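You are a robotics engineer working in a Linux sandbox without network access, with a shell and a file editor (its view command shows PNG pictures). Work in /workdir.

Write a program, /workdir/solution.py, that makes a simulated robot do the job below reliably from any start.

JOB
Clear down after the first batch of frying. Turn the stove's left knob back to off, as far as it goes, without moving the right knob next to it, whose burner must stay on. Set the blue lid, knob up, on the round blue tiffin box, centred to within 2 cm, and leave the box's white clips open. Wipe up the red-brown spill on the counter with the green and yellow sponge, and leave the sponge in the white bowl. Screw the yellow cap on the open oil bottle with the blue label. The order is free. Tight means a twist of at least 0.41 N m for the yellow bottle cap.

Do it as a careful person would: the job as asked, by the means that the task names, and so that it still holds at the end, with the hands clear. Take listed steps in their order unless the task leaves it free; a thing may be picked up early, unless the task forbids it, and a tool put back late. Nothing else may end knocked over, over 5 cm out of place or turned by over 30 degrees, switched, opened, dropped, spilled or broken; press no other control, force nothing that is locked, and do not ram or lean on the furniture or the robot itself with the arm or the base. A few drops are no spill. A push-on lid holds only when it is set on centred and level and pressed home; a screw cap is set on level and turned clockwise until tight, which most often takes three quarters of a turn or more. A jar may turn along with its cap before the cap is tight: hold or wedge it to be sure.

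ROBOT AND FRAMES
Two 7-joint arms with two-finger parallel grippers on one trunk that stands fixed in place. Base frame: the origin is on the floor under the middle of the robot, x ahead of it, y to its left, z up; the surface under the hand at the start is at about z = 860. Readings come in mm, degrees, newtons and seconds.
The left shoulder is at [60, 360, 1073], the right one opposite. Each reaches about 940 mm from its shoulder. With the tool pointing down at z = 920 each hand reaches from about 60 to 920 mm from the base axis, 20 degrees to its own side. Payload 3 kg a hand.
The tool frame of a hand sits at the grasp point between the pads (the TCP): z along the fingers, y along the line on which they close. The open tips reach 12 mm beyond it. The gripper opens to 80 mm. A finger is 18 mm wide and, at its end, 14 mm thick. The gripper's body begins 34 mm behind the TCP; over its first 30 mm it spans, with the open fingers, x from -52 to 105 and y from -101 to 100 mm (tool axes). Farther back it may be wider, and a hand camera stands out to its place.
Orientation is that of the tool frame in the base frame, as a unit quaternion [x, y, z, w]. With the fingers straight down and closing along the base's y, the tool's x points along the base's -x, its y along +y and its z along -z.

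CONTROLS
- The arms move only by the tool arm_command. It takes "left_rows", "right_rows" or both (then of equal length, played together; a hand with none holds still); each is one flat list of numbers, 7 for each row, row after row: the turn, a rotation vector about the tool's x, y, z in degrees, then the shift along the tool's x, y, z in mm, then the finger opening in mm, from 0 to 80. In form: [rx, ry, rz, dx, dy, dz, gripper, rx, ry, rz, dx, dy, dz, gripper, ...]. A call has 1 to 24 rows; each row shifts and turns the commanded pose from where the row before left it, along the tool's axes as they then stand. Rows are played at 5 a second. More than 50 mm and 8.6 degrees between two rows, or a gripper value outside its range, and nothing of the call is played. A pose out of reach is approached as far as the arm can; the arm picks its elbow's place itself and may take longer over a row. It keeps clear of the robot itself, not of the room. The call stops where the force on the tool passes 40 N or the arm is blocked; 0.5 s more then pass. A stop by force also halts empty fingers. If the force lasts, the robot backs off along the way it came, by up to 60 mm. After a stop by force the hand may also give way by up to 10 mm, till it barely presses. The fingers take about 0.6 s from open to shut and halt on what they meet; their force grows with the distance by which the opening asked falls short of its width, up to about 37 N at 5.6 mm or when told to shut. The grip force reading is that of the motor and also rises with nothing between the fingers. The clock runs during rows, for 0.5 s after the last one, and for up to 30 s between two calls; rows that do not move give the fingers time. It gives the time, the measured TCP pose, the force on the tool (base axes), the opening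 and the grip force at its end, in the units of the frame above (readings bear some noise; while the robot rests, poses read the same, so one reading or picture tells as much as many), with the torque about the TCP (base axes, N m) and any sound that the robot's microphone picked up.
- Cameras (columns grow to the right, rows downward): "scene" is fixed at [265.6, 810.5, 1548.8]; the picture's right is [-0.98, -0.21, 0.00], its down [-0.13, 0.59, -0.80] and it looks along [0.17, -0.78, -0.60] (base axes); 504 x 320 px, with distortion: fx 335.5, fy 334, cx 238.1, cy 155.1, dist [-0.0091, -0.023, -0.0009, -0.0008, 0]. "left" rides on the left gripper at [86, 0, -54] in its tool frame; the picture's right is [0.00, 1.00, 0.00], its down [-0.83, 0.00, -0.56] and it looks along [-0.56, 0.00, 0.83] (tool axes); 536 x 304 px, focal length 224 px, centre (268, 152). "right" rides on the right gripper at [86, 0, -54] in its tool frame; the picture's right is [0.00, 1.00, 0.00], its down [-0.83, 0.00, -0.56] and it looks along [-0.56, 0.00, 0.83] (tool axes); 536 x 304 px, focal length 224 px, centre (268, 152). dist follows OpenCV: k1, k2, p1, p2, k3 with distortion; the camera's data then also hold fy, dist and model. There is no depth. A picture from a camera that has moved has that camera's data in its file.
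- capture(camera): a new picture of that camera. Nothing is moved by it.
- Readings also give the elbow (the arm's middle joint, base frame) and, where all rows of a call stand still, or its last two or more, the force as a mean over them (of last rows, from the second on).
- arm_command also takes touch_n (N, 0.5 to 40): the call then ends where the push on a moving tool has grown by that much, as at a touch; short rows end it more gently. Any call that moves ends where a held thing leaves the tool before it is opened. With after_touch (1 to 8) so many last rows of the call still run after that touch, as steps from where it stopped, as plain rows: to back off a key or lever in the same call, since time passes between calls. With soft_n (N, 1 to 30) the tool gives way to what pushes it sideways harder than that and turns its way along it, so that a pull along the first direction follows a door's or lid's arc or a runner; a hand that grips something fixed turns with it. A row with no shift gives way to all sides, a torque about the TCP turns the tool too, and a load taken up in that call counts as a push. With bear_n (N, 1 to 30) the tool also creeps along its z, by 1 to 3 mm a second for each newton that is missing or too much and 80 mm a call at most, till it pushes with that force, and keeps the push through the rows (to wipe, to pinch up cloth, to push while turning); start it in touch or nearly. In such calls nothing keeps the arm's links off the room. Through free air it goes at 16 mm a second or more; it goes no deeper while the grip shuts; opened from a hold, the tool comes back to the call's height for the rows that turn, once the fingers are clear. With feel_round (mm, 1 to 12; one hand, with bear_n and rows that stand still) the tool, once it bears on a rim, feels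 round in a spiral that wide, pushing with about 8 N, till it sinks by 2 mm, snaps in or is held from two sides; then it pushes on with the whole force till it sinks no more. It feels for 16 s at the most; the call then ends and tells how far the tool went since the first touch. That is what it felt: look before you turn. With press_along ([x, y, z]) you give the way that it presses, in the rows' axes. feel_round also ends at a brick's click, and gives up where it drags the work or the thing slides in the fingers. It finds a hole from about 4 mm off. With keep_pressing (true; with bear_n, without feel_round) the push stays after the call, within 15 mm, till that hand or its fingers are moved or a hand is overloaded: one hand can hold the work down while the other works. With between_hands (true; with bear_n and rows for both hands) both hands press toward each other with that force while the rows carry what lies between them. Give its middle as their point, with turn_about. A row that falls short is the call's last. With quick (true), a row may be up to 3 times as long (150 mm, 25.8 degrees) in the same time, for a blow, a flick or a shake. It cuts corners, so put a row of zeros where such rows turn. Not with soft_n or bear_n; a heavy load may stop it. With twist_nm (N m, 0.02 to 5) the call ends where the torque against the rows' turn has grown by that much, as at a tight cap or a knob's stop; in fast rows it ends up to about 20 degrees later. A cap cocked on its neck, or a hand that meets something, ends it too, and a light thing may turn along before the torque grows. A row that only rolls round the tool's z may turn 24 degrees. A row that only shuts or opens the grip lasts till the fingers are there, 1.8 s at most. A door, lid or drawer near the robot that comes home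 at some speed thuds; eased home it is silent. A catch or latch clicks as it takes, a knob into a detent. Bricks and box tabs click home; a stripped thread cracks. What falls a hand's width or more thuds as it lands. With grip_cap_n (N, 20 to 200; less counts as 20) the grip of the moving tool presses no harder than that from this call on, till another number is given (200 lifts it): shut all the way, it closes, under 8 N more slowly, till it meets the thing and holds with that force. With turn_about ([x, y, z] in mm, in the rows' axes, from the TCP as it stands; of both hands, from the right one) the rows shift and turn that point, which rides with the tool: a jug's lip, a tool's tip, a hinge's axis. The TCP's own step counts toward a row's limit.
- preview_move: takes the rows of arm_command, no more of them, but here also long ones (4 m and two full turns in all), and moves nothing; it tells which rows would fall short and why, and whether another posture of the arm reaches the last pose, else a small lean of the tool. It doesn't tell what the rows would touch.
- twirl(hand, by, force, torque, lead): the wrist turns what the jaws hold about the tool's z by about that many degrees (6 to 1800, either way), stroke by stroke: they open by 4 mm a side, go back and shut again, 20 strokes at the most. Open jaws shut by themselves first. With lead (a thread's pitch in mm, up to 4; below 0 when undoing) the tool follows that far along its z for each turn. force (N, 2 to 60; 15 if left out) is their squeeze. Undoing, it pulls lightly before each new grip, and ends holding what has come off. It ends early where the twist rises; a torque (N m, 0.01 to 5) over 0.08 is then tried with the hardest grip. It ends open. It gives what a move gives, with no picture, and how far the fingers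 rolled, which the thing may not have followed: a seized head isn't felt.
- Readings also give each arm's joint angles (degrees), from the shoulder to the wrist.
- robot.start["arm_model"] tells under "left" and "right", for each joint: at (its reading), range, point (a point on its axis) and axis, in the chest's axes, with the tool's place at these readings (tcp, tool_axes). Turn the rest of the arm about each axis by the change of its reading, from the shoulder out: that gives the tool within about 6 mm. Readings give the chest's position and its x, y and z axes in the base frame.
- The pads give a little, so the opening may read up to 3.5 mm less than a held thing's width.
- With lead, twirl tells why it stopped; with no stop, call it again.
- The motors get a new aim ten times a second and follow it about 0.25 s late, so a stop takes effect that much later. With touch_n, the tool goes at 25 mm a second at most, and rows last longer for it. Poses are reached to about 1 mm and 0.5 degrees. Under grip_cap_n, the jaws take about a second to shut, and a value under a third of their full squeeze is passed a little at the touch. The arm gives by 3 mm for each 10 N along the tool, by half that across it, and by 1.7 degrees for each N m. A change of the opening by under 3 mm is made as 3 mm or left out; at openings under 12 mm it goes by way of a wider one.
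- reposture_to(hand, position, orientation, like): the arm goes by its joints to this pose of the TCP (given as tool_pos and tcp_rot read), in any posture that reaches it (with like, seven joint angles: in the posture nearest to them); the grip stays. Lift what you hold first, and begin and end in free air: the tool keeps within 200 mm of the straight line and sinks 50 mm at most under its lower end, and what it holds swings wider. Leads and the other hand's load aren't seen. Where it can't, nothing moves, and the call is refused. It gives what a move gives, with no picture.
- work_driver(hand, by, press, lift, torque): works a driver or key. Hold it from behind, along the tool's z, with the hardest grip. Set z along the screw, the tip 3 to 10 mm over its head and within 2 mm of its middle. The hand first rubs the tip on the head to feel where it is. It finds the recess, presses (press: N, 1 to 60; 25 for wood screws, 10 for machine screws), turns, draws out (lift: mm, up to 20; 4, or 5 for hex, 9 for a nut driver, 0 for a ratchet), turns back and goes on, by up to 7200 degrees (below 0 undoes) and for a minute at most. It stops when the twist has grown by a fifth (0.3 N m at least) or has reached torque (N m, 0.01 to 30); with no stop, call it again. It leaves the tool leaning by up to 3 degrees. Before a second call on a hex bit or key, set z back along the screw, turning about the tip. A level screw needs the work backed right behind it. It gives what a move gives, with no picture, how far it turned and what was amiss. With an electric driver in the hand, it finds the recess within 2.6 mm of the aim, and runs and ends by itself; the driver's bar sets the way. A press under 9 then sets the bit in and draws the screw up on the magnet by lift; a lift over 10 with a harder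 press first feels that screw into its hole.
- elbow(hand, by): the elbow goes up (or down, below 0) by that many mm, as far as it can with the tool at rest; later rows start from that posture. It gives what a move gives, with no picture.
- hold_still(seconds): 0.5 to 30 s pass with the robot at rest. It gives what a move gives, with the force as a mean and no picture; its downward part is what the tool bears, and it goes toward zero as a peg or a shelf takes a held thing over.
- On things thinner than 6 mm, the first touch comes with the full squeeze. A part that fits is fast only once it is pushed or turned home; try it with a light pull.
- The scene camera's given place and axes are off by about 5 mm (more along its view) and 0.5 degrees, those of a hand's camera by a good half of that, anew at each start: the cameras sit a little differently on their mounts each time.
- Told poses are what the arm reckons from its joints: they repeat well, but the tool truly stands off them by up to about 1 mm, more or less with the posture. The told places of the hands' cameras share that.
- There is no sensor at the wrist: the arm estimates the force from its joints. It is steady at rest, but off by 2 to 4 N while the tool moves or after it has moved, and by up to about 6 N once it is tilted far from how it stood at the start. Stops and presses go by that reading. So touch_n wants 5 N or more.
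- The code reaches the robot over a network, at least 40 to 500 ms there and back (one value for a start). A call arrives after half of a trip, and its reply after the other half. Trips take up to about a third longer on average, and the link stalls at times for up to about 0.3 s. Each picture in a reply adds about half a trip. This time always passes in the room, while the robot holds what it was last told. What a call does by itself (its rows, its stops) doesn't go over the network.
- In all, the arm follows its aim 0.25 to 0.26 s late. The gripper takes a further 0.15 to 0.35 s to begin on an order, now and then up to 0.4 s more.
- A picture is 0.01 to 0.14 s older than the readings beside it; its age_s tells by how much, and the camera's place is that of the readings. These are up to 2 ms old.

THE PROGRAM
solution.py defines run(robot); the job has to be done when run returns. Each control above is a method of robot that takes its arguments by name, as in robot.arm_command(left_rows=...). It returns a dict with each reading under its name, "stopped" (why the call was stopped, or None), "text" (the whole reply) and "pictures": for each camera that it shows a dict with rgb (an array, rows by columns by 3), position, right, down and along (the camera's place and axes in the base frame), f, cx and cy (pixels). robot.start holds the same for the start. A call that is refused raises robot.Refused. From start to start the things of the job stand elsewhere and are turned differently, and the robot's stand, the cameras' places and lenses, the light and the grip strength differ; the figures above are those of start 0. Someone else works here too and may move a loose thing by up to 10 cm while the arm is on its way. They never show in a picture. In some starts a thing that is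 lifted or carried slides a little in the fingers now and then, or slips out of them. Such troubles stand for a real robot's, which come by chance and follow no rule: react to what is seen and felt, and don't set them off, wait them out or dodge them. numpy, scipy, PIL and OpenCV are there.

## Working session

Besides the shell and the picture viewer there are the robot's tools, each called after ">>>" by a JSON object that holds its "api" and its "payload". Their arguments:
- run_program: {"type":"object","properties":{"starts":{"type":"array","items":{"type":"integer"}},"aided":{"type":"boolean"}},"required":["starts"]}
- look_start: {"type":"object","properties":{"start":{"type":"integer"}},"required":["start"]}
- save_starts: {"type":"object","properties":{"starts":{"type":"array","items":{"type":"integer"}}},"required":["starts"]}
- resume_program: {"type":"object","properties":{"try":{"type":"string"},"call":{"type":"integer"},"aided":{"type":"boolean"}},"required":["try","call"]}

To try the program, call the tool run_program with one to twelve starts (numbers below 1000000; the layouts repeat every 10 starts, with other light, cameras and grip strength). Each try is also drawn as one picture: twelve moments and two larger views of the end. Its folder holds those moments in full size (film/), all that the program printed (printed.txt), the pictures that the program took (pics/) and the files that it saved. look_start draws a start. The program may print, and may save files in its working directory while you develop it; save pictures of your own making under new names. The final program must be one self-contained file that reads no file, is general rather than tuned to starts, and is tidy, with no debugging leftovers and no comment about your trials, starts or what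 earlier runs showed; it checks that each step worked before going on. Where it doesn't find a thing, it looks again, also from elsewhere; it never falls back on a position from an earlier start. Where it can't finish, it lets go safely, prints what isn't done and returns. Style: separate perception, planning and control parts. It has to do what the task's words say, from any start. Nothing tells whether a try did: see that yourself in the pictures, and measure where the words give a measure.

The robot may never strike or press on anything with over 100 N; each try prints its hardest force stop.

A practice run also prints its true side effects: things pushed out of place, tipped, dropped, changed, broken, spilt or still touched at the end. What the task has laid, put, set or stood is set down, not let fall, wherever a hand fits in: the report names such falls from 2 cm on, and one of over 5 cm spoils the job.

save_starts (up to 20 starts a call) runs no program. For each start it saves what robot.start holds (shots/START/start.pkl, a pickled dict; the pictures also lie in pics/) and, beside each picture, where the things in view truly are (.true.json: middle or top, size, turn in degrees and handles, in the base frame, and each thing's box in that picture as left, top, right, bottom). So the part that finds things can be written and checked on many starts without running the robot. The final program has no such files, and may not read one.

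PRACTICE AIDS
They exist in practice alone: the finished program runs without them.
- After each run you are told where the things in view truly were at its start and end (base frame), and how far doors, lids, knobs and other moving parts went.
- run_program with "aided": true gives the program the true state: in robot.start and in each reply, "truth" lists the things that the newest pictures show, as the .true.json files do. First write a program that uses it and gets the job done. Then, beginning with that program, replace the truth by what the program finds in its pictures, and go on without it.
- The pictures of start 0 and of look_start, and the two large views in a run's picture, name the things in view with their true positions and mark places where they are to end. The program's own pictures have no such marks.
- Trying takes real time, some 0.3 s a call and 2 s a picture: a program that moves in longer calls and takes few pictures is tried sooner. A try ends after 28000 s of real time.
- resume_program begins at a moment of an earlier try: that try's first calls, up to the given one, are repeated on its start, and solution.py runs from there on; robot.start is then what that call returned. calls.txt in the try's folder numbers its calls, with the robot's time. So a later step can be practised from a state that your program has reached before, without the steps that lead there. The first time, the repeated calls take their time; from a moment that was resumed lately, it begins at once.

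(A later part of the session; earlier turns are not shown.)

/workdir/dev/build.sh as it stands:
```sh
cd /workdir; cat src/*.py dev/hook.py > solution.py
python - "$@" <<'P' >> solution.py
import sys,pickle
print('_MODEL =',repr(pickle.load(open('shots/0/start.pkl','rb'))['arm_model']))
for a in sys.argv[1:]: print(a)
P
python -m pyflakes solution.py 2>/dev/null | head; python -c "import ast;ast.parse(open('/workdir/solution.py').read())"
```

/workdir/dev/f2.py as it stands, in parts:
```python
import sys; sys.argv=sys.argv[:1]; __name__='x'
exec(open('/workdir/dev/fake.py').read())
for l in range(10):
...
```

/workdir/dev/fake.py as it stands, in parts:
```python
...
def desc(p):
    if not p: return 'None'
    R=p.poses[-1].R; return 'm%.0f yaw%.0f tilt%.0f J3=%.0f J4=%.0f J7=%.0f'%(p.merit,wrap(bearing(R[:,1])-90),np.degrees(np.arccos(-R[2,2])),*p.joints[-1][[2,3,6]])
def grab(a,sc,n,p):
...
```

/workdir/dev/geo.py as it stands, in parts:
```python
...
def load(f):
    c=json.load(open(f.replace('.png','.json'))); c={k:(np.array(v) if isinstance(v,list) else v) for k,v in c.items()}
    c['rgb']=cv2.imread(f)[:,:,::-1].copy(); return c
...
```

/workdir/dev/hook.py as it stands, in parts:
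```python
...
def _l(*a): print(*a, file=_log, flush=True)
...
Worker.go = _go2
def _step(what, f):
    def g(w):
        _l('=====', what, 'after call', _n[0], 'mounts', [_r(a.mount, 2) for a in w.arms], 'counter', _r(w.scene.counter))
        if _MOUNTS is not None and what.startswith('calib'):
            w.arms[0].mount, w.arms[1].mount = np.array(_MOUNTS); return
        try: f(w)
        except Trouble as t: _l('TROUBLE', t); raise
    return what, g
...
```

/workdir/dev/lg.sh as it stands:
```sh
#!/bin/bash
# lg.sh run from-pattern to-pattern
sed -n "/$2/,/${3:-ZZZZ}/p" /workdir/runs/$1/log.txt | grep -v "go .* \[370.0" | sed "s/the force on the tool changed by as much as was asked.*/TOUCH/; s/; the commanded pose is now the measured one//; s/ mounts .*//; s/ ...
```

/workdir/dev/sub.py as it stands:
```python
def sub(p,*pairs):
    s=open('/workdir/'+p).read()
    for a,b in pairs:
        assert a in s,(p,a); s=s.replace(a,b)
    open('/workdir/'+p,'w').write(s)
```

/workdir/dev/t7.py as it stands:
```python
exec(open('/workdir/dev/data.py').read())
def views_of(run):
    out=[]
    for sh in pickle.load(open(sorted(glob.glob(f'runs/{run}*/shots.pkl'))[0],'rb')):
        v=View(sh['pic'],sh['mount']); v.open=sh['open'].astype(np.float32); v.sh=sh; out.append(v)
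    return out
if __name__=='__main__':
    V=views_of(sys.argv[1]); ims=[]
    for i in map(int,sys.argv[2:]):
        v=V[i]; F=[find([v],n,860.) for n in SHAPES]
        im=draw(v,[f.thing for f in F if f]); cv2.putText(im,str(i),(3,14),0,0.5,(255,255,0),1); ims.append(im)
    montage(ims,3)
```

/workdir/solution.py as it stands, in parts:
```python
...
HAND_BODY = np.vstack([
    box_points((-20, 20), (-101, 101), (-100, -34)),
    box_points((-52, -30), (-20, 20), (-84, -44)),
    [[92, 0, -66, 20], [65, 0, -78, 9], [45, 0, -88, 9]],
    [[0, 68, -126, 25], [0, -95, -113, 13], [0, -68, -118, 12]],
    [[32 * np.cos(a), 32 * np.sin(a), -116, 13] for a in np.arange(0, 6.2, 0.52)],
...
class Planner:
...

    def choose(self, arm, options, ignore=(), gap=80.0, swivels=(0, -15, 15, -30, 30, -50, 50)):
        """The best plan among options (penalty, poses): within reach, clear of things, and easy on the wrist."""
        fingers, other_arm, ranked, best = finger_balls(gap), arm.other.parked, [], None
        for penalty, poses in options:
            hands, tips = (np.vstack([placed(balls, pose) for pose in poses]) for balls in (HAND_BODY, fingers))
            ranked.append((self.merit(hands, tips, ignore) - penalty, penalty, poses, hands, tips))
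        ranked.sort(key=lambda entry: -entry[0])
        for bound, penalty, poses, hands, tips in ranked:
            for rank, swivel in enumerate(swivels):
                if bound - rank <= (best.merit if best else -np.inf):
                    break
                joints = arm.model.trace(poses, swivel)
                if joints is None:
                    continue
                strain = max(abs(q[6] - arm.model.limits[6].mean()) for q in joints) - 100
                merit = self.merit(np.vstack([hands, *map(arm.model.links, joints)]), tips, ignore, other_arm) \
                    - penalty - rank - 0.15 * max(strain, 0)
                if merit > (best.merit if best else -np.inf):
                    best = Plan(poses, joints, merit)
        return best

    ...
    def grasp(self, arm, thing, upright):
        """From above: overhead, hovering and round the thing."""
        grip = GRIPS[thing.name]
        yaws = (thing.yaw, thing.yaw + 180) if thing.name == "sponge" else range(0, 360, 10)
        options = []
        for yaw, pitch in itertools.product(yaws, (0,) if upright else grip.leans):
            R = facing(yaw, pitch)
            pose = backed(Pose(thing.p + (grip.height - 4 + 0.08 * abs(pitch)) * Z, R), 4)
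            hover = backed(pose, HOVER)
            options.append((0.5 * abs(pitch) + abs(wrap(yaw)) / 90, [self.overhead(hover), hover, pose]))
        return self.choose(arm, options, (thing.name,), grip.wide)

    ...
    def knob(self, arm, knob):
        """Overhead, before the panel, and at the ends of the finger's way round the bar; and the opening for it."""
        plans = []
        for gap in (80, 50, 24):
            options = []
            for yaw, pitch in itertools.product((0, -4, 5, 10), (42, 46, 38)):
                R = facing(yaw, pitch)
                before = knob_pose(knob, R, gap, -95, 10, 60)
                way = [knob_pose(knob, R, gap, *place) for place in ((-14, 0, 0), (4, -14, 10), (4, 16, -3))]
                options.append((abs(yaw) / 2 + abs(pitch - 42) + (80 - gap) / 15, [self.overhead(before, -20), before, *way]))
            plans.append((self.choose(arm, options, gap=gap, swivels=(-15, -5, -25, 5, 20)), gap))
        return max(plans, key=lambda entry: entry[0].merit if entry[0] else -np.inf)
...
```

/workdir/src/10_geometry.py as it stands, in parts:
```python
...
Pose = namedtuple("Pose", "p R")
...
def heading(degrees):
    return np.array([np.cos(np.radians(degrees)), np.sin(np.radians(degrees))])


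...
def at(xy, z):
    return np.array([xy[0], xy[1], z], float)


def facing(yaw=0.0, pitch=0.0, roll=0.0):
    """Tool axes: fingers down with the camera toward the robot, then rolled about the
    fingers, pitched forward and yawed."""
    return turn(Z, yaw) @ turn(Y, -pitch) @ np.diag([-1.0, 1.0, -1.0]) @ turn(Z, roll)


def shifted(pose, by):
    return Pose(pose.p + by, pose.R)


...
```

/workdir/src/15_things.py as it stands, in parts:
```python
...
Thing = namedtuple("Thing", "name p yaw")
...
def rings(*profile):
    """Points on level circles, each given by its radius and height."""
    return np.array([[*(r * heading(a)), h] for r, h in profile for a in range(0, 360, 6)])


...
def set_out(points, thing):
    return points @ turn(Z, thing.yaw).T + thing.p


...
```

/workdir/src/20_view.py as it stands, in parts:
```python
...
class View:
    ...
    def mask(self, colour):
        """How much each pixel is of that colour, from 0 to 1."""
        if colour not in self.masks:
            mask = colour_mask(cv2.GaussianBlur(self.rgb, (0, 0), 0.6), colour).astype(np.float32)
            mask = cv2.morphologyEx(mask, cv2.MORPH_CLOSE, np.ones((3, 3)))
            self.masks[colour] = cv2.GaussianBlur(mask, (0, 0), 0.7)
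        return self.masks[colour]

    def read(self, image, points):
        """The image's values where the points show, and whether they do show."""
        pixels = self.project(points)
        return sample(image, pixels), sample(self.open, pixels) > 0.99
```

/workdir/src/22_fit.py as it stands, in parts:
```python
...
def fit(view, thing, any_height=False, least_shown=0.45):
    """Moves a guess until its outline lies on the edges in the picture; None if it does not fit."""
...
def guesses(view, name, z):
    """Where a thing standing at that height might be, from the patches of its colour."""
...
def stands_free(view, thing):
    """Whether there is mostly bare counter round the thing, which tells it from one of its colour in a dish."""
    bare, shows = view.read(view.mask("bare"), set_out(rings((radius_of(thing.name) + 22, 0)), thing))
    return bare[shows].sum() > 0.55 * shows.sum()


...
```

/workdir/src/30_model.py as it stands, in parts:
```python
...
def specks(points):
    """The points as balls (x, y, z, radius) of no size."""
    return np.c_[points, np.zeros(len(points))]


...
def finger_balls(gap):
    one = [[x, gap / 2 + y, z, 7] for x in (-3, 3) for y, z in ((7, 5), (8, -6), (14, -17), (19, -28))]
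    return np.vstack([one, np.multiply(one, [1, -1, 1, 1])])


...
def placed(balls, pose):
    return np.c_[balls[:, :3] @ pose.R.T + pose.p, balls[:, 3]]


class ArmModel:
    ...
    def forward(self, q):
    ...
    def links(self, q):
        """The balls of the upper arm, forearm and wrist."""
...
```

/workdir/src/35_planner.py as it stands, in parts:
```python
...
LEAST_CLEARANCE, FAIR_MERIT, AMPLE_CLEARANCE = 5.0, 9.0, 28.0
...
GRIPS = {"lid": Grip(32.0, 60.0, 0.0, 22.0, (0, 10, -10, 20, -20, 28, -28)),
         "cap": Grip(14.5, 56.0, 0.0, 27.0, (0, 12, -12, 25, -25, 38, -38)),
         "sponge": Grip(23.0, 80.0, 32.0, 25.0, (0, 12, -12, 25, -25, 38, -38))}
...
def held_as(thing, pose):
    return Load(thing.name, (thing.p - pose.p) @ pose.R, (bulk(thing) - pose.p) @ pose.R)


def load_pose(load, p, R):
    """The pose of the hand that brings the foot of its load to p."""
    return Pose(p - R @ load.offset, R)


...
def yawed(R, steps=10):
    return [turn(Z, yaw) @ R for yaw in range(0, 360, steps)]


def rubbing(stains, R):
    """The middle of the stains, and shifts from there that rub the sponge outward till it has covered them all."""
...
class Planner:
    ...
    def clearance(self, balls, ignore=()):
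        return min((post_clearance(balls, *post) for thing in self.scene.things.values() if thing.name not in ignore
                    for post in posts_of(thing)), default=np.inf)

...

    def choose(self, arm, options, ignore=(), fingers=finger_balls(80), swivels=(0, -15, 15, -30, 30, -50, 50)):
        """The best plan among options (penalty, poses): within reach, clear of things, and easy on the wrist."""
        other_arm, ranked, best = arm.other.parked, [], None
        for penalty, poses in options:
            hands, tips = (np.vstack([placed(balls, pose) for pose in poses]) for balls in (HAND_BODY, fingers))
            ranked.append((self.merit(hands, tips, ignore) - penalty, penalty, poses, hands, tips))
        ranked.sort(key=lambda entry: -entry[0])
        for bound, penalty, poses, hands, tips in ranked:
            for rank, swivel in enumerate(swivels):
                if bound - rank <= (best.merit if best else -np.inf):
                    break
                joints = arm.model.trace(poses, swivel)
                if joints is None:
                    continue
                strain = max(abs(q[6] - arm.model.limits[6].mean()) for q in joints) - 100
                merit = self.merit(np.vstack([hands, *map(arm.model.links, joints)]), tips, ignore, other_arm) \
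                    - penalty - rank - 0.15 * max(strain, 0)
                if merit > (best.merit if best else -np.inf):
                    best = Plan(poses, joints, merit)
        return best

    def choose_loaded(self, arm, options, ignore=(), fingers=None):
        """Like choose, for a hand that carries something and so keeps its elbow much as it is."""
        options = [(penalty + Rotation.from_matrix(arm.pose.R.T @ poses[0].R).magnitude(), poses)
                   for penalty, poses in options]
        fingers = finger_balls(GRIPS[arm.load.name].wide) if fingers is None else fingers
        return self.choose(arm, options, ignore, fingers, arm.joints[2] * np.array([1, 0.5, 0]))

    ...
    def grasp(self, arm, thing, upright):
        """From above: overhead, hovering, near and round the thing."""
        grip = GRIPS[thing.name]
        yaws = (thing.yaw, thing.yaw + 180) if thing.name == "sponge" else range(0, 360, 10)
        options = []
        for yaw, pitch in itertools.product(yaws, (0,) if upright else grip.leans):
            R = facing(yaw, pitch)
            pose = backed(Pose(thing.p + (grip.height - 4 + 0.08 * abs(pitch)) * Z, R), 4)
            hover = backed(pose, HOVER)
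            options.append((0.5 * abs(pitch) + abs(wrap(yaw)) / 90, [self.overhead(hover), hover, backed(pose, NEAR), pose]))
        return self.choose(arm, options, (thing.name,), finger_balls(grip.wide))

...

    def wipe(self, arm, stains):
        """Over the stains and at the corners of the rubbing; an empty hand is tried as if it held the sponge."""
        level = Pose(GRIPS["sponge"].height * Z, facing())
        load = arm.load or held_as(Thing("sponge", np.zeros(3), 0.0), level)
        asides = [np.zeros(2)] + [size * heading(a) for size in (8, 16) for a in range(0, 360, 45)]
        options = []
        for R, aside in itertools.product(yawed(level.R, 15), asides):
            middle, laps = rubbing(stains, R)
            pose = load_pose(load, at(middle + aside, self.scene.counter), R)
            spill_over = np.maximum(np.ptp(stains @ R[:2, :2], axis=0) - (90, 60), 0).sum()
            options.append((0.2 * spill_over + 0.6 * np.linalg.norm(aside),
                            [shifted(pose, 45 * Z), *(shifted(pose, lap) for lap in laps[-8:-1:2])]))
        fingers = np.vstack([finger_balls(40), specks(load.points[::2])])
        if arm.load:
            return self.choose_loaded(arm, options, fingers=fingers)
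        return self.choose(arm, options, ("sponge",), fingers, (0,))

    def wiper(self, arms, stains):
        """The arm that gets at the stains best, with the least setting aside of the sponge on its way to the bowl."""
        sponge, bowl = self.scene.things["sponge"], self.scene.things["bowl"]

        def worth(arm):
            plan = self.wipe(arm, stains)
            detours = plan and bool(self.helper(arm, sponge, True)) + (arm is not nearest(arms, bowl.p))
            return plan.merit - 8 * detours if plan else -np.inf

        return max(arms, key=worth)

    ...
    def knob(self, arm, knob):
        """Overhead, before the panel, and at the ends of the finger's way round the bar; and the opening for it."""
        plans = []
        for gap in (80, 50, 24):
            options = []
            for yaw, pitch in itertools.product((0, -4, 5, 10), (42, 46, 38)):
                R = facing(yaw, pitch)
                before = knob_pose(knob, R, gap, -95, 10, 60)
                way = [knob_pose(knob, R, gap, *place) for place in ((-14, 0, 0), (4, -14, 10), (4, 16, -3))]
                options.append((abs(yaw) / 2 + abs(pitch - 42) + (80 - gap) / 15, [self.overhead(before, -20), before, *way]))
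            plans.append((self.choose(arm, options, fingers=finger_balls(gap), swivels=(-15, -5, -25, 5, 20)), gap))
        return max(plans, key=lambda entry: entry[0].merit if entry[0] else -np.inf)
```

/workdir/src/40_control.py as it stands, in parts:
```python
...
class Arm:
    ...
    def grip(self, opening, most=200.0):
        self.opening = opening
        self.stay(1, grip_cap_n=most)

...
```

```bash
cd /workdir && python - <<'EOF'
import json,glob
for l in (4,6):
    T=json.load(open(glob.glob(f'/workdir/shots/{l}/pics/*left*.true.json')[0]))['things']
    for t in T:
        if 'clip' in t['name'] or 'tiffin box' in t['name'] or 'spill' in t['name']: print(l,t)
EOF
W=170 dev/lg.sh 018_start6 "= wipe" "= leave" | grep -v "note \(lid\|bottle\|bowl\|cap\)"
cat > dev/t10.py <<'EOF'
__name__='x'; exec(open('/workdir/dev/t7.py').read())
for run in ['017','018_start0','018_start1','018_start12','018_start6']:
    o=[]
    for i,v in enumerate(views_of(run)):
        for g in guesses(v,'cap',860.):
            if s:=fit(v,g):
                bare,shows=v.read(v.mask('bare'),set_out(rings((39,0)),s.thing))
                if abs(s.thing.p[0]-320)>8: o.append(f'{i}:{s.thing.p[:2].round()}:%.2f/%.2f'%(bare[shows].mean(),s.support))
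    print(run,' '.join(o))
EOF
python dev/t10.py
```

```text
4 {'name': 'blue tiffin box', 'centre': [568.0, 132.0, 903.0], 'size': [138.0, 138.0, 86.0], 'yaw': -3.0, 'tilt': 0, 'foot_top_z': [860.0, 946.0], 'box': [183, 46, 264, 132]}
4 {'name': 'back tiffin clip', 'centre': [512.0, 214.0, 906.0], 'handles': [[506.0, 222.0, 897.0]], 'moves': 'turns', 'axis': [-0.82, -0.57, 0.0], 'pivot': [527.0, 192.0, 912.0], 'now': 100.0, 'shut_open': [0.0, 100.0], 'box': [251, 44, 283, 76]}
6 {'name': 'blue tiffin box', 'centre': [515.0, 253.0, 903.0], 'size': [138.0, 138.0, 86.0], 'yaw': 20.0, 'tilt': 0, 'foot_top_z': [860.0, 946.0], 'box': [245, 18, 335, 114]}
6 {'name': 'front tiffin clip', 'centre': [498.0, 155.0, 906.0], 'handles': [[497.0, 145.0, 897.0]], 'moves': 'turns', 'axis': [0.99, -0.17, 0.0], 'pivot': [503.0, 181.0, 912.0], 'now': 100.0, 'shut_open': [0.0, 100.0], 'box': [217, 45, 248, 69]}
6 {'name': 'back tiffin clip', 'centre': [430.0, 305.0, 906.0], 'handles': [[422.0, 310.0, 897.0]], 'moves': 'turns', 'axis': [-0.52, -0.85, 0.0], 'pivot': [453.0, 291.0, 912.0], 'now': 100.0, 'shut_open': [0.0, 100.0], 'box': [306, 0, 341, 32]}
6 {'name': 'side tiffin clip', 'centre': [606.0, 294.0, 906.0], 'handles': [[614.0, 298.0, 897.0]], 'moves': 'turns', 'axis': [-0.41, 0.91, 0.0], 'pivot': [582.0, 283.0, 912.0], 'now': 100.0, 'shut_open': [0.0, 100.0], 'box': [298, 107, 317, 127]}
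===== wipe up the spill after call 55
56 t97 l n1  [811,142.7,968.3] gap 79.9 0.0 F [-0,-1,-0] q [30,36,-17,96,-12,12,31] 
57 t98 l n4  [810.6,141.8,1126.7] gap 79.9 0.0 F [-0,0,0] q [29,25,-15,90,-10,29,26] 
58 t101 repos l n0  [369.5,310.3,1292.3] gap 79.9 0.0 F [1,-1,-1] q [7,-32,0,115,1,108,8] 
59 shot 22 left
60 shot 23 right
   note box [514.2,254.9,862.3] 0 err [-0.8,1.9,2.3]
   note sponge [320.4,98.6,862.3] 85 err [0.4,2.6,2.3]
   find_spill [502.17153285  81.94525547]
61 shot 24 left
62 shot 25 right
   note box [514.4,254.4,862.3] 0 err [-0.6,1.4,2.3]
   note sponge [320.2,98.6,862.3] 86 err [0.2,2.6,2.3]
   find_stains (1723,[499.4,81.4],0.87)
   find_stains (1738,[500.1,81.8],0.96)
   go left merit 16 [320.2,98.6,885.3] yaw -94 tilt 0 [45,-34,0,143,0,71,-49]
63 t106 repos l n0  [320.7,98.7,1127.5] gap 79.9 0.1 F [0,-1,-1] q [44,-34,0,142,0,71,-49] 
64 shot 26 left
   note sponge [320.3,96.3,862.3] 86 err [0.3,0.3,2.3]
65 t109 l n7  [320.7,96.6,965.5] gap 79.9 0.1 F [1,-1,-1] q [43,-21,1,158,0,43,-49] 
66 shot 27 left
   note sponge [320.4,96.8,862.3] 86 err [0.4,0.8,2.3]
67 t110 l n3  [319.8,97.2,919.9] gap 79.9 0.1 F [-2,-2,0] q [43,-14,1,160,0,34,-49] 
68 t111 l n1  [320.3,96.6,918.8] gap 79.9 0.1 F [-0,-2,1] q [43,-14,1,160,0,33,-49] 
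69 t113 l n9 {'touch_n': 10} [320.5,96.6,885.3] gap 79.9 0.1 F [-2,-2,1] q [43,-8,1,161,0,26,-49] 
70 t117 l n1 {'grip_cap_n': 25} [321.2,96.4,886.5] gap 34.1 9.0 F [-2,-1,2] q [43,-8,1,161,0,27,-49] stopped in row 1 (left hand): the held thing left the tool
71 t118 l n4  [321,96.4,930.9] gap 33.4 8.8 F [-1,-3,-2] q [43,-16,1,160,1,36,-49] 
72 shot 28 right
   go left merit -18 [514.7,59.7,886.5] yaw 70 tilt 0 [30,7,1,132,0,40,102]
73 t124 l n24  [493.1,82.5,989.6] gap 33.4 8.3 F [-2,-1,-0] q [19,0,12,131,0,48,95] 
74 t126 l n4  [501.2,81.6,930.5] gap 33.4 9.2 F [-0,-2,0] q [19,7,12,132,-2,40,104] 
75 t127 l n3  [500.8,82,900] gap 33.4 8.6 F [0,-0,-0] q [20,10,12,133,-4,36,105] 
76 t130 l n17 {'touch_n': 6.0} [501.6,81.4,885.9] gap 33.6 8.7 F [-1,-2,2] q [20,12,11,133,-4,34,105] stopped in row 13 (left hand): TOUCH
77 t133 l n12 {'bear_n': 8} [501.6,82,881.4] gap 33.6 10.5 F [-2,-2,6] q [20,13,11,133,-5,33,105] 
78 t136 l n9 {'bear_n': 8} [498.8,71.7,879.5] gap 33.6 9.9 F [2,1,6] q [21,14,11,132,-5,33,107] 
79 t139 l n16 {'bear_n': 8} [495.8,64.1,878.5] gap 33.6 9.3 F [4,-0,8] q [22,14,11,132,-5,33,107] 
80 t144 l n20 {'bear_n': 8} [494.6,64.5,877.9] gap 33.6 10.4 F [3,-2,6] q [22,14,11,132,-4,33,107] 
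81 t148 l n20 {'bear_n': 8} [501.2,79.6,878.9] gap 34.1 11.5 F [4,-10,7] q [22,13,10,133,-3,33,104] 
82 t152 l n14  [510.2,106.7,1137.3] gap 33.4 8.8 F [-1,-2,-1] q [19,-7,9,117,1,70,98] 
83 shot 29 left
   find_stains (74,[458.7,109],0.98)
84 shot 30 right
   go left merit -18 [468.5,88.4,886.5] yaw 70 tilt 0 [22,0,9,142,0,38,102]
85 t156 l n14  [458.8,109.7,931.7] gap 33.4 9.1 F [-1,-2,1] q [20,0,11,141,0,38,102] 
86 t157 l n3  [459.2,109.3,902.4] gap 33.6 9.5 F [-3,-3,3] q [20,3,11,142,-1,34,103] 
87 t158 l n1  [458.4,109.8,900.1] gap 33.6 9.8 F [-3,-2,4] q [20,3,11,143,-1,32,103] 
88 t162 l n16 {'touch_n': 6.0} [459.1,109.4,880.1] gap 33.6 10.0 F [-1,-1,4] q [20,6,11,143,-2,29,103] stopped in row 16 (left hand): TOUCH
89 t165 l n12 {'bear_n': 8} [459.4,109.9,877.9] gap 33.6 10.5 F [-1,-2,8] q [20,7,11,143,-2,29,104] 
90 t168 l n9 {'bear_n': 8} [455.5,99.1,877.6] gap 33.6 9.9 F [2,1,7] q [21,7,11,142,-3,30,105] 
91 t171 l n16 {'bear_n': 8} [452.7,91.2,877.3] gap 33.6 10.1 F [3,1,6] q [22,7,11,142,-3,30,106] 
92 t175 l n16 {'bear_n': 8} [452.4,92.7,876.8] gap 33.6 9.8 F [3,-3,7] q [22,7,11,142,-2,29,106] 
93 t179 l n17 {'bear_n': 8} [457.5,107.7,876.9] gap 33.6 10.1 F [2,-6,7] q [21,7,10,143,-2,29,103] 
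94 t183 l n15  [511.3,106.9,1137.6] gap 33.4 9.0 F [-1,-2,-2] q [19,-7,9,116,1,71,98] 
95 shot 31 left
   find_stains (0,'',0.98)
===== leave the sponge in the bowl after call 95
017 25:[ 687. -313.]:0.28/0.67 36:[ 687. -311.]:0.27/0.66 39:[353.  44.]:1.00/0.70 40:[352.  44.]:1.00/1.00 46:[ 687. -314.]:0.29/0.67
018_start0 40:[309. -41.]:1.00/1.00 41:[309. -41.]:1.00/1.00 42:[310. -40.]:1.00/1.00 54:[ 686. -420.]:0.65/0.66 54:[ 711. -477.]:0.26/0.38 62:[ 710. -477.]:0.23/0.34 66:[ 711. -477.]:0.26/0.35
018_start1 1:[ 676. -361.]:0.48/0.67 1:[ 697. -414.]:0.27/0.67 16:[298.  44.]:0.80/0.59 18:[ 683. -367.]:0.40/0.73 24:[ 684. -364.]:0.48/0.67 24:[ 703. -417.]:0.30/0.67 26:[ 704. -417.]:0.33/0.67 38:[373.   5.]:1.00/1.00 39:[372.   4.]:1.00/1.00 40:[373.   4.]:1.00/1.00 46:[ 684. -359.]:0.41/0.73 52:[ 683. -365.]:0.32/0.70 56:[ 685. -358.]:0.43/0.70 60:[ 684. -367.]:0.38/0.69 64:[ 684. -361.]:0.47/0.69 74:[ 683. -366.]:0.40/0.69 81:[ 684. -362.]:0.47/0.68 85:[ 683. -364.]:0.43/0.71 89:[ 683. -361.]:0.43/0.75 93:[ 685. -358.]:0.50/0.71 99:[ 683. -366.]:0.37/0.72
018_start12 
018_start6 
```

```bash
cd /workdir && cat > /tmp/e3.py <<'EOF'
exec(open('/workdir/dev/sub.py').read())
sub('src/22_fit.py', ("> 0.55 * shows.sum()", "> 0.68 * shows.sum()"))
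s=open('/workdir/src/35_planner.py').read()
a=s.index("    def wipe(self"); b=s.index("    def wiper(self")
s=s[:a]+'''    def wipe(self, arm, stains):
        """Over the stains and at the corners of the rubbing; an empty hand is tried as if it held the sponge.

        The sponge may brush a thing as it rubs, but has to be clear of it where it comes down and goes up."""
        level = Pose(GRIPS["sponge"].height * Z, facing())
        load = arm.load or held_as(Thing("sponge", np.zeros(3), 0.0), level)
        asides = [np.zeros(2)] + [size * heading(a) for size in (8, 16) for a in range(0, 360, 45)]
        options = []
        for R, aside in itertools.product(yawed(level.R, 15), asides):
            middle, laps = rubbing(stains, R)
            pose = load_pose(load, at(middle + aside, self.scene.counter), R)
            corners = [shifted(pose, lap) for lap in laps[-8:-1:2]]
            room = self.clearance(np.vstack([placed(specks(load.points), c) for c in corners]), ("sponge",)) + 15
            spill_over = np.maximum(np.ptp(stains @ R[:2, :2], axis=0) - (90, 60), 0).sum()
            if room > LEAST_CLEARANCE:
                options.append((0.2 * spill_over + 0.6 * np.linalg.norm(aside) + max(AMPLE_CLEARANCE - room, 0),
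                                [shifted(pose, 45 * Z), *corners]))
        if arm.load:
            return self.choose_loaded(arm, options, gap=40)
        return self.choose(arm, options, ("sponge",), 40, (0,))

'''+s[b:]
open('/workdir/src/35_planner.py','w').write(s)
sub('src/35_planner.py',
 ("fingers=finger_balls(80), swivels", "gap=80.0, swivels"),
 ("other_arm, ranked, best = arm.other.parked, [], None", "fingers, other_arm, ranked, best = finger_balls(gap), arm.other.parked, [], None"),
 ("ignore=(), fingers=None):", "ignore=(), gap=None):"),
 ('''        fingers = finger_balls(GRIPS[arm.load.name].wide) if fingers is None else fingers
        return self.choose(arm, options, ignore, fingers, arm''', '''        return self.choose(arm, options, ignore, gap or GRIPS[arm.load.name].wide, arm'''),
 ("(thing.name,), finger_balls(grip.wide))", "(thing.name,), grip.wide)"),
 ("fingers=finger_balls(gap), swivels", "gap=gap, swivels"))
sub('dev/fake.py', ("np.arccos(-R[2,2])","np.arccos(min(1,-R[2,2]))"))
sub('dev/hook.py', ("def _step(what, f):", '''_travel = Arm.travel
def _travel2(self, pose, joints):
    P = _W[0].planner; q0 = self.joints
    c = min(P.clearance(np.vstack([placed(np.vstack([HAND_BODY, finger_balls(80)]), self.model.forward(q)[0]), self.model.links(q)])) for q in np.linspace(q0, joints, 15))
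    if c < 35: _l('   TRAVEL clearance %.0f' % c)
    return _travel(self, pose, joints)
Arm.travel = _travel2
_W = []
def _step(what, f):'''), ("    def g(w):\n", "    def g(w):\n        _W[:] = [w]\n"))
EOF
python /tmp/e3.py; (python dev/fake.py 0 2 4 > /tmp/f1.txt 2>&1 &) ; python dev/fake.py 6 8 9 > /tmp/f2.txt 2>&1; sleep 8; grep -h "wipe R\|^L" /tmp/f1.txt /tmp/f2.txt; bash dev/build.sh
```

```text
L6 cal 7 7 | knob m27 yaw0 tilt42 J3=-15 J4=65 J7=26 80
  wipe R None | left sponge m27 yaw-94 tilt0 J3=0 J4=162 J7=-49 | wipe m-11 yaw-60 tilt0 J3=0 J4=136 J7=-25 [  0. -16.] z948
L8 cal 7 7 | knob m25 yaw0 tilt42 J3=-25 J4=65 J7=14 80
  wipe R m11 yaw45 tilt0 J3=0 J4=112 J7=-2 | via left m22 yaw-29 tilt12 J3=0 J4=163 J7=6 aside 28 z924 [330. 169.] left sponge m28 yaw-29 tilt0 J3=0 J4=169 J7=6 | wipe m27 yaw-75 tilt0 J3=0 J4=138 J7=-42 [0. 0.] z928
L9 cal 8 8 | knob m27 yaw0 tilt42 J3=-15 J4=65 J7=26 80
  wipe R None | left sponge m27 yaw-109 tilt0 J3=0 J4=155 J7=-68 | wipe m28 yaw-105 tilt0 J3=0 J4=138 J7=-74 [0. 0.] z928
```

```bash
cd /workdir && sleep 15; grep -h "wipe R\|^L\|Error" /tmp/f1.txt
```

```text
L0 cal 7 7 | knob m27 yaw0 tilt42 J3=-15 J4=42 J7=36 80
  wipe R None | left sponge m16 yaw-167 tilt0 J3=0 J4=149 J7=-113 | wipe m12 yaw-90 tilt0 J3=0 J4=128 J7=-50 [ 0. 16.] z1068
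L2 cal 8 7 | knob m13 yaw0 tilt42 J3=-15 J4=61 J7=30 24
  wipe R None | left sponge m27 yaw-117 tilt0 J3=0 J4=148 J7=-75 | wipe m28 yaw-120 tilt0 J3=0 J4=137 J7=-89 [0. 0.] z928
L4 cal 7 7 | knob m25 yaw0 tilt42 J3=-25 J4=42 J7=30 80
  wipe R None | left sponge m27 yaw-104 tilt0 J3=0 J4=164 J7=-51 | wipe m-18 yaw60 tilt0 J3=0 J4=117 J7=104 [-11. -11.] z928
```

>>> {"api": "run_program", "payload": {"starts": [6,4,1,2], "aided": true}}

```text
start 6: the program ran to its end; ended at 332 s after 180 calls; force stops 0; side effects: none; picture: runs/019_start6/film.png
truly, at the start (base frame, mm): left stove knob middle [934.0, 105.0, 906.0], turned to 90.0 degrees (shut 0.0, open 170.0); tiffin lid middle [314.0, 291.0, 879.0], turned -148.0 degrees; blue tiffin box middle [515.0, 253.0, 903.0], turned 20.0 degrees; sponge middle [320.0, 96.0, 876.0]; blue oil bottle middle [475.0, -112.0, 961.0], turned -87.0 degrees; right stove knob middle [934.0, 15.0, 906.0], turned to 90.0 degrees (shut 0.0, open 170.0); front tiffin clip middle [498.0, 155.0, 906.0], turned to 100.0 degrees (shut 0.0, open 100.0); back tiffin clip middle [430.0, 305.0, 906.0], turned to 100.0 degrees (shut 0.0, open 100.0); side tiffin clip middle [606.0, 294.0, 906.0], turned to 100.0 degrees (shut 0.0, open 100.0); kadai pan middle [674.0, -140.0, 908.0], turned -90.0 degrees; mustard cup middle [602.0, -301.0, 885.0], turned -90.0 degrees; spice spoon middle [687.0, -381.0, 907.0], turned -110.0 degrees; coriander cup middle [663.0, -311.0, 885.0], turned -90.0 degrees; salt jar lid middle [879.0, -156.0, 967.0], turned -90.0 degrees; cumin cup middle [562.0, -350.0, 885.0], turned -90.0 degrees; chilli cup middle [624.0, -359.0, 885.0], turned -90.0 degrees
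truly, at the end (base frame, mm): left stove knob middle [934.0, 105.0, 906.0], turned to -0.0 degrees (shut 0.0, open 170.0); tiffin lid middle [515.0, 253.0, 960.0], turned -148.0 degrees; blue tiffin box middle [515.0, 253.0, 903.0], turned 20.0 degrees; sponge middle [353.0, -354.0, 900.0]; mixing bowl top [353.0, -352.0, 868.0], turned -15.0 degrees; blue oil bottle middle [475.0, -112.0, 961.0], turned -86.0 degrees; right stove knob middle [934.0, 15.0, 906.0], turned to 90.0 degrees (shut 0.0, open 170.0); yellow bottle cap middle [475.0, -112.0, 1057.0], turned -83.0 degrees; back tiffin clip middle [430.0, 305.0, 906.0], turned to 100.0 degrees (shut 0.0, open 100.0); cereal bowl middle [353.0, -352.0, 894.0], turned -15.0 degrees; front tiffin clip middle [498.0, 155.0, 906.0], turned to 100.0 degrees (shut 0.0, open 100.0)
truly, parts that move: left stove knob turns from 0 (shut) to 170 (open) degrees: 90 at the start, -0 to 90 on the way, -0 at the end; right stove knob turns from 0 (shut) to 170 (open) degrees: 90 at the start, 90 to 90 on the way, 90 at the end; front tiffin clip turns from 0 (shut) to 100 (open) degrees: 100 at the start, 100 to 100 on the way, 100 at the end; back tiffin clip turns from 0 (shut) to 100 (open) degrees: 100 at the start, 100 to 100 on the way, 100 at the end; side tiffin clip turns from 0 (shut) to 100 (open) degrees: 100 at the start, 100 to 100 on the way, 100 at the end; left counter cupboard door turns from 0 (shut) to 108 (open) degrees: 0 at the start, 0 to 0 on the way, 0 at the end; top counter unit drawer slides from 0 (shut) to 475 (open) mm: 0 at the start, 0 to 0 on the way, 0 at the end
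Done: calibrate the hand cameras.
Done: turn the left knob off.
Done: wipe up the spill.
Done: leave the sponge in the bowl.
Done: screw the cap on the oil bottle.
Done: set the lid on the box.
calls 180 cpu 26

start 4: the program ran to its end; ended at 327 s after 179 calls; force stops 0; side effects: none; picture: runs/019_start4/film.png
truly, at the start (base frame, mm): left stove knob middle [934.0, 5.0, 906.0], turned to 90.0 degrees (shut 0.0, open 170.0); tiffin lid middle [349.0, 285.0, 879.0], turned -93.0 degrees; blue tiffin box middle [568.0, 132.0, 903.0], turned -3.0 degrees; sponge middle [275.0, 72.0, 876.0]; blue oil bottle middle [454.0, -218.0, 961.0], turned -115.0 degrees; right stove knob middle [934.0, -85.0, 906.0], turned to 90.0 degrees (shut 0.0, open 170.0); kadai pan middle [674.0, -240.0, 908.0], turned -90.0 degrees; mustard cup middle [602.0, -401.0, 885.0], turned -90.0 degrees; back tiffin clip middle [512.0, 214.0, 906.0], turned to 100.0 degrees (shut 0.0, open 100.0); coriander cup middle [663.0, -411.0, 885.0], turned -90.0 degrees; cumin cup middle [563.0, -449.0, 885.0], turned -90.0 degrees; cereal bowl middle [397.0, -372.0, 894.0], turned 93.0 degrees; chilli cup middle [624.0, -459.0, 885.0], turned -90.0 degrees; spice spoon middle [687.0, -481.0, 907.0], turned -110.0 degrees; round spice box middle [624.0, -459.0, 890.0], turned -90.0 degrees; salt jar lid middle [879.0, -256.0, 967.0], turned -90.0 degrees
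truly, at the end (base frame, mm): left stove knob middle [934.0, 5.0, 906.0], turned to 1.2 degrees (shut 0.0, open 170.0); tiffin lid middle [569.0, 132.0, 960.0], turned -93.0 degrees; blue tiffin box middle [568.0, 132.0, 903.0], turned -3.0 degrees; sponge middle [398.0, -371.0, 900.0]; mixing bowl top [397.0, -372.0, 868.0], turned 93.0 degrees; blue oil bottle middle [454.0, -218.0, 961.0], turned -120.0 degrees; right stove knob middle [934.0, -85.0, 906.0], turned to 90.0 degrees (shut 0.0, open 170.0); yellow bottle cap middle [454.0, -218.0, 1057.0], turned -88.0 degrees; cereal bowl middle [397.0, -372.0, 894.0], turned 93.0 degrees; back tiffin clip middle [512.0, 214.0, 906.0], turned to 100.0 degrees (shut 0.0, open 100.0)
truly, parts that move: left stove knob turns from 0 (shut) to 170 (open) degrees: 90 at the start, 1.2 to 90 on the way, 1.2 at the end; right stove knob turns from 0 (shut) to 170 (open) degrees: 90 at the start, 90 to 90 on the way, 90 at the end; back tiffin clip turns from 0 (shut) to 100 (open) degrees: 100 at the start, 100 to 100 on the way, 100 at the end; front tiffin clip turns from 0 (shut) to 100 (open) degrees: 100 at the start, 100 to 100 on the way, 100 at the end; side tiffin clip turns from 0 (shut) to 100 (open) degrees: 100 at the start, 100 to 100 on the way, 100 at the end; left counter cupboard door turns from 0 (shut) to 108 (open) degrees: 0 at the start, 0 to 0 on the way, 0 at the end; top counter unit drawer slides from 0 (shut) to 475 (open) mm: 0 at the start, 0 to 0 on the way, 0 at the end
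Done: calibrate the hand cameras.
Done: turn the left knob off.
Done: wipe up the spill.
Done: leave the sponge in the bowl.
Done: screw the cap on the oil bottle.
Done: set the lid on the box.
calls 179 cpu 25

start 1: the program ran to its end; ended at 633 s after 315 calls; force stops 4, the hardest at 42 N; side effects: none; picture: runs/019_start1/film.png
truly, at the start (base frame, mm): left stove knob middle [934.0, 55.0, 906.0], turned to 90.0 degrees (shut 0.0, open 170.0); tiffin lid middle [320.0, 211.0, 879.0], turned 171.0 degrees; blue tiffin box middle [570.0, 243.0, 903.0], turned 57.0 degrees; sponge middle [318.0, 76.0, 876.0]; blue oil bottle middle [314.0, -173.0, 961.0], turned 41.0 degrees; right stove knob middle [934.0, -35.0, 906.0], turned to 90.0 degrees (shut 0.0, open 170.0); front tiffin clip middle [615.0, 154.0, 906.0], turned to 100.0 degrees (shut 0.0, open 100.0); back tiffin clip middle [471.0, 235.0, 906.0], turned to 100.0 degrees (shut 0.0, open 100.0); side tiffin clip middle [619.0, 330.0, 906.0], turned to 100.0 degrees (shut 0.0, open 100.0); mustard cup middle [602.0, -351.0, 885.0], turned -90.0 degrees; cumin cup middle [563.0, -399.0, 885.0], turned -90.0 degrees; kadai pan middle [674.0, -190.0, 908.0], turned -90.0 degrees; cereal bowl middle [396.0, -414.0, 894.0], turned 163.0 degrees; coriander cup middle [663.0, -361.0, 885.0], turned -90.0 degrees; chilli cup middle [624.0, -409.0, 885.0], turned -90.0 degrees; spice spoon middle [687.0, -431.0, 907.0], turned -110.0 degrees
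truly, at the end (base frame, mm): left stove knob middle [934.0, 55.0, 906.0], turned to 0.2 degrees (shut 0.0, open 170.0); tiffin lid middle [573.0, 242.0, 960.0], turned 171.0 degrees; blue tiffin box middle [570.0, 243.0, 903.0], turned 57.0 degrees; sponge middle [396.0, -411.0, 901.0]; mixing bowl top [396.0, -414.0, 868.0], turned 163.0 degrees; blue oil bottle middle [314.0, -173.0, 961.0], turned 45.0 degrees; right stove knob middle [934.0, -35.0, 906.0], turned to 90.0 degrees (shut 0.0, open 170.0); yellow bottle cap middle [314.0, -173.0, 1057.0], turned -91.0 degrees; back tiffin clip middle [471.0, 235.0, 906.0], turned to 100.0 degrees (shut 0.0, open 100.0); cereal bowl middle [396.0, -414.0, 894.0], turned 163.0 degrees
truly, parts that move: left stove knob turns from 0 (shut) to 170 (open) degrees: 90 at the start, -0 to 90 on the way, 0.2 at the end; right stove knob turns from 0 (shut) to 170 (open) degrees: 90 at the start, 90 to 90 on the way, 90 at the end; front tiffin clip turns from 0 (shut) to 100 (open) degrees: 100 at the start, 100 to 100 on the way, 100 at the end; back tiffin clip turns from 0 (shut) to 100 (open) degrees: 100 at the start, 100 to 100 on the way, 100 at the end; side tiffin clip turns from 0 (shut) to 100 (open) degrees: 100 at the start, 100 to 100 on the way, 100 at the end; left counter cupboard door turns from 0 (shut) to 108 (open) degrees: 0 at the start, 0 to 0 on the way, 0 at the end; top counter unit drawer slides from 0 (shut) to 475 (open) mm: 0 at the start, 0 to 0 on the way, 0 at the end
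Done: calibrate the hand cameras.
Trying to turn the left knob off: the left hand was stopped short: stopped in row 12 (left hand): the force on the tool passed its limit at 41 N (the readings are from after the stop); the commanded pose is now the measured one.
Trying to turn the left knob off: the left hand was stopped short: stopped in row 12 (left hand): the force on the tool passed its limit at 41 N (the readings are from after the stop); the commanded pose is now the measured one.
Trying to turn the left knob off: the left hand was stopped short: out of reach.
Trying to turn the left knob off: the left hand was stopped short: stopped in row 12 (left hand): the force on the tool passed its limit at 42 N (the readings are from after the stop); the commanded pose is now the measured one.
Trying to turn the left knob off: the left hand was stopped short: stopped in row 12 (left hand): the force on the tool passed its limit at 40 N (the readings are from after the stop); the commanded pose is now the measured one.
Done: turn the left knob off.
Done: wipe up the spill.
Done: leave the sponge in the bowl.
Done: screw the cap on the oil bottle.
Done: set the lid on the box.
calls 315 cpu 94

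start 2: the program ran to its end; ended at 583 s after 273 calls; force stops 1, the hardest at 40 N; side effects: none; picture: runs/019_start2/film.png
truly, at the start (base frame, mm): left stove knob middle [934.0, 105.0, 906.0], turned to 90.0 degrees (shut 0.0, open 170.0); tiffin lid middle [455.0, 273.0, 879.0], turned -45.0 degrees; blue tiffin box middle [762.0, 283.0, 903.0], turned 23.0 degrees; sponge middle [387.0, 59.0, 876.0]; blue oil bottle middle [436.0, -71.0, 961.0], turned 99.0 degrees; right stove knob middle [934.0, 15.0, 906.0], turned to 90.0 degrees (shut 0.0, open 170.0); mustard cup middle [602.0, -301.0, 885.0], turned -90.0 degrees; kadai pan middle [674.0, -140.0, 908.0], turned -90.0 degrees; spice spoon middle [687.0, -381.0, 907.0], turned -110.0 degrees; back tiffin clip middle [675.0, 331.0, 906.0], turned to 100.0 degrees (shut 0.0, open 100.0); coriander cup middle [663.0, -311.0, 885.0], turned -90.0 degrees; cumin cup middle [562.0, -350.0, 885.0], turned -90.0 degrees; chilli cup middle [624.0, -359.0, 885.0], turned -90.0 degrees; red bottle cap middle [754.0, -534.0, 1017.0], turned -90.0 degrees; round spice box middle [624.0, -359.0, 890.0], turned -90.0 degrees; turmeric cup middle [685.0, -369.0, 885.0], turned -90.0 degrees
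truly, at the end (base frame, mm): left stove knob middle [934.0, 105.0, 906.0], turned to 0.2 degrees (shut 0.0, open 170.0); tiffin lid middle [763.0, 282.0, 960.0], turned -45.0 degrees; blue tiffin box middle [762.0, 283.0, 903.0], turned 23.0 degrees; sponge middle [345.0, -338.0, 900.0]; mixing bowl top [345.0, -338.0, 868.0], turned 9.0 degrees; blue oil bottle middle [436.0, -71.0, 961.0], turned 102.0 degrees; right stove knob middle [934.0, 15.0, 906.0], turned to 90.0 degrees (shut 0.0, open 170.0); yellow bottle cap middle [436.0, -71.0, 1057.0], turned -103.0 degrees; cereal bowl middle [345.0, -338.0, 894.0], turned 9.0 degrees
truly, parts that move: left stove knob turns from 0 (shut) to 170 (open) degrees: 90 at the start, -0 to 90 on the way, 0.2 at the end; right stove knob turns from 0 (shut) to 170 (open) degrees: 90 at the start, 90 to 90 on the way, 90 at the end; back tiffin clip turns from 0 (shut) to 100 (open) degrees: 100 at the start, 100 to 100 on the way, 100 at the end; front tiffin clip turns from 0 (shut) to 100 (open) degrees: 100 at the start, 100 to 100 on the way, 100 at the end; side tiffin clip turns from 0 (shut) to 100 (open) degrees: 100 at the start, 100 to 100 on the way, 100 at the end; left counter cupboard door turns from 0 (shut) to 108 (open) degrees: 0 at the start, 0 to 0 on the way, 0 at the end
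Done: calibrate the hand cameras.
Done: turn the left knob off.
Trying to wipe up the spill: the sponge did not meet the counter.
Done: wipe up the spill.
Done: leave the sponge in the bowl.
Done: screw the cap on the oil bottle.
Done: set the lid on the box.
calls 273 cpu 48
```

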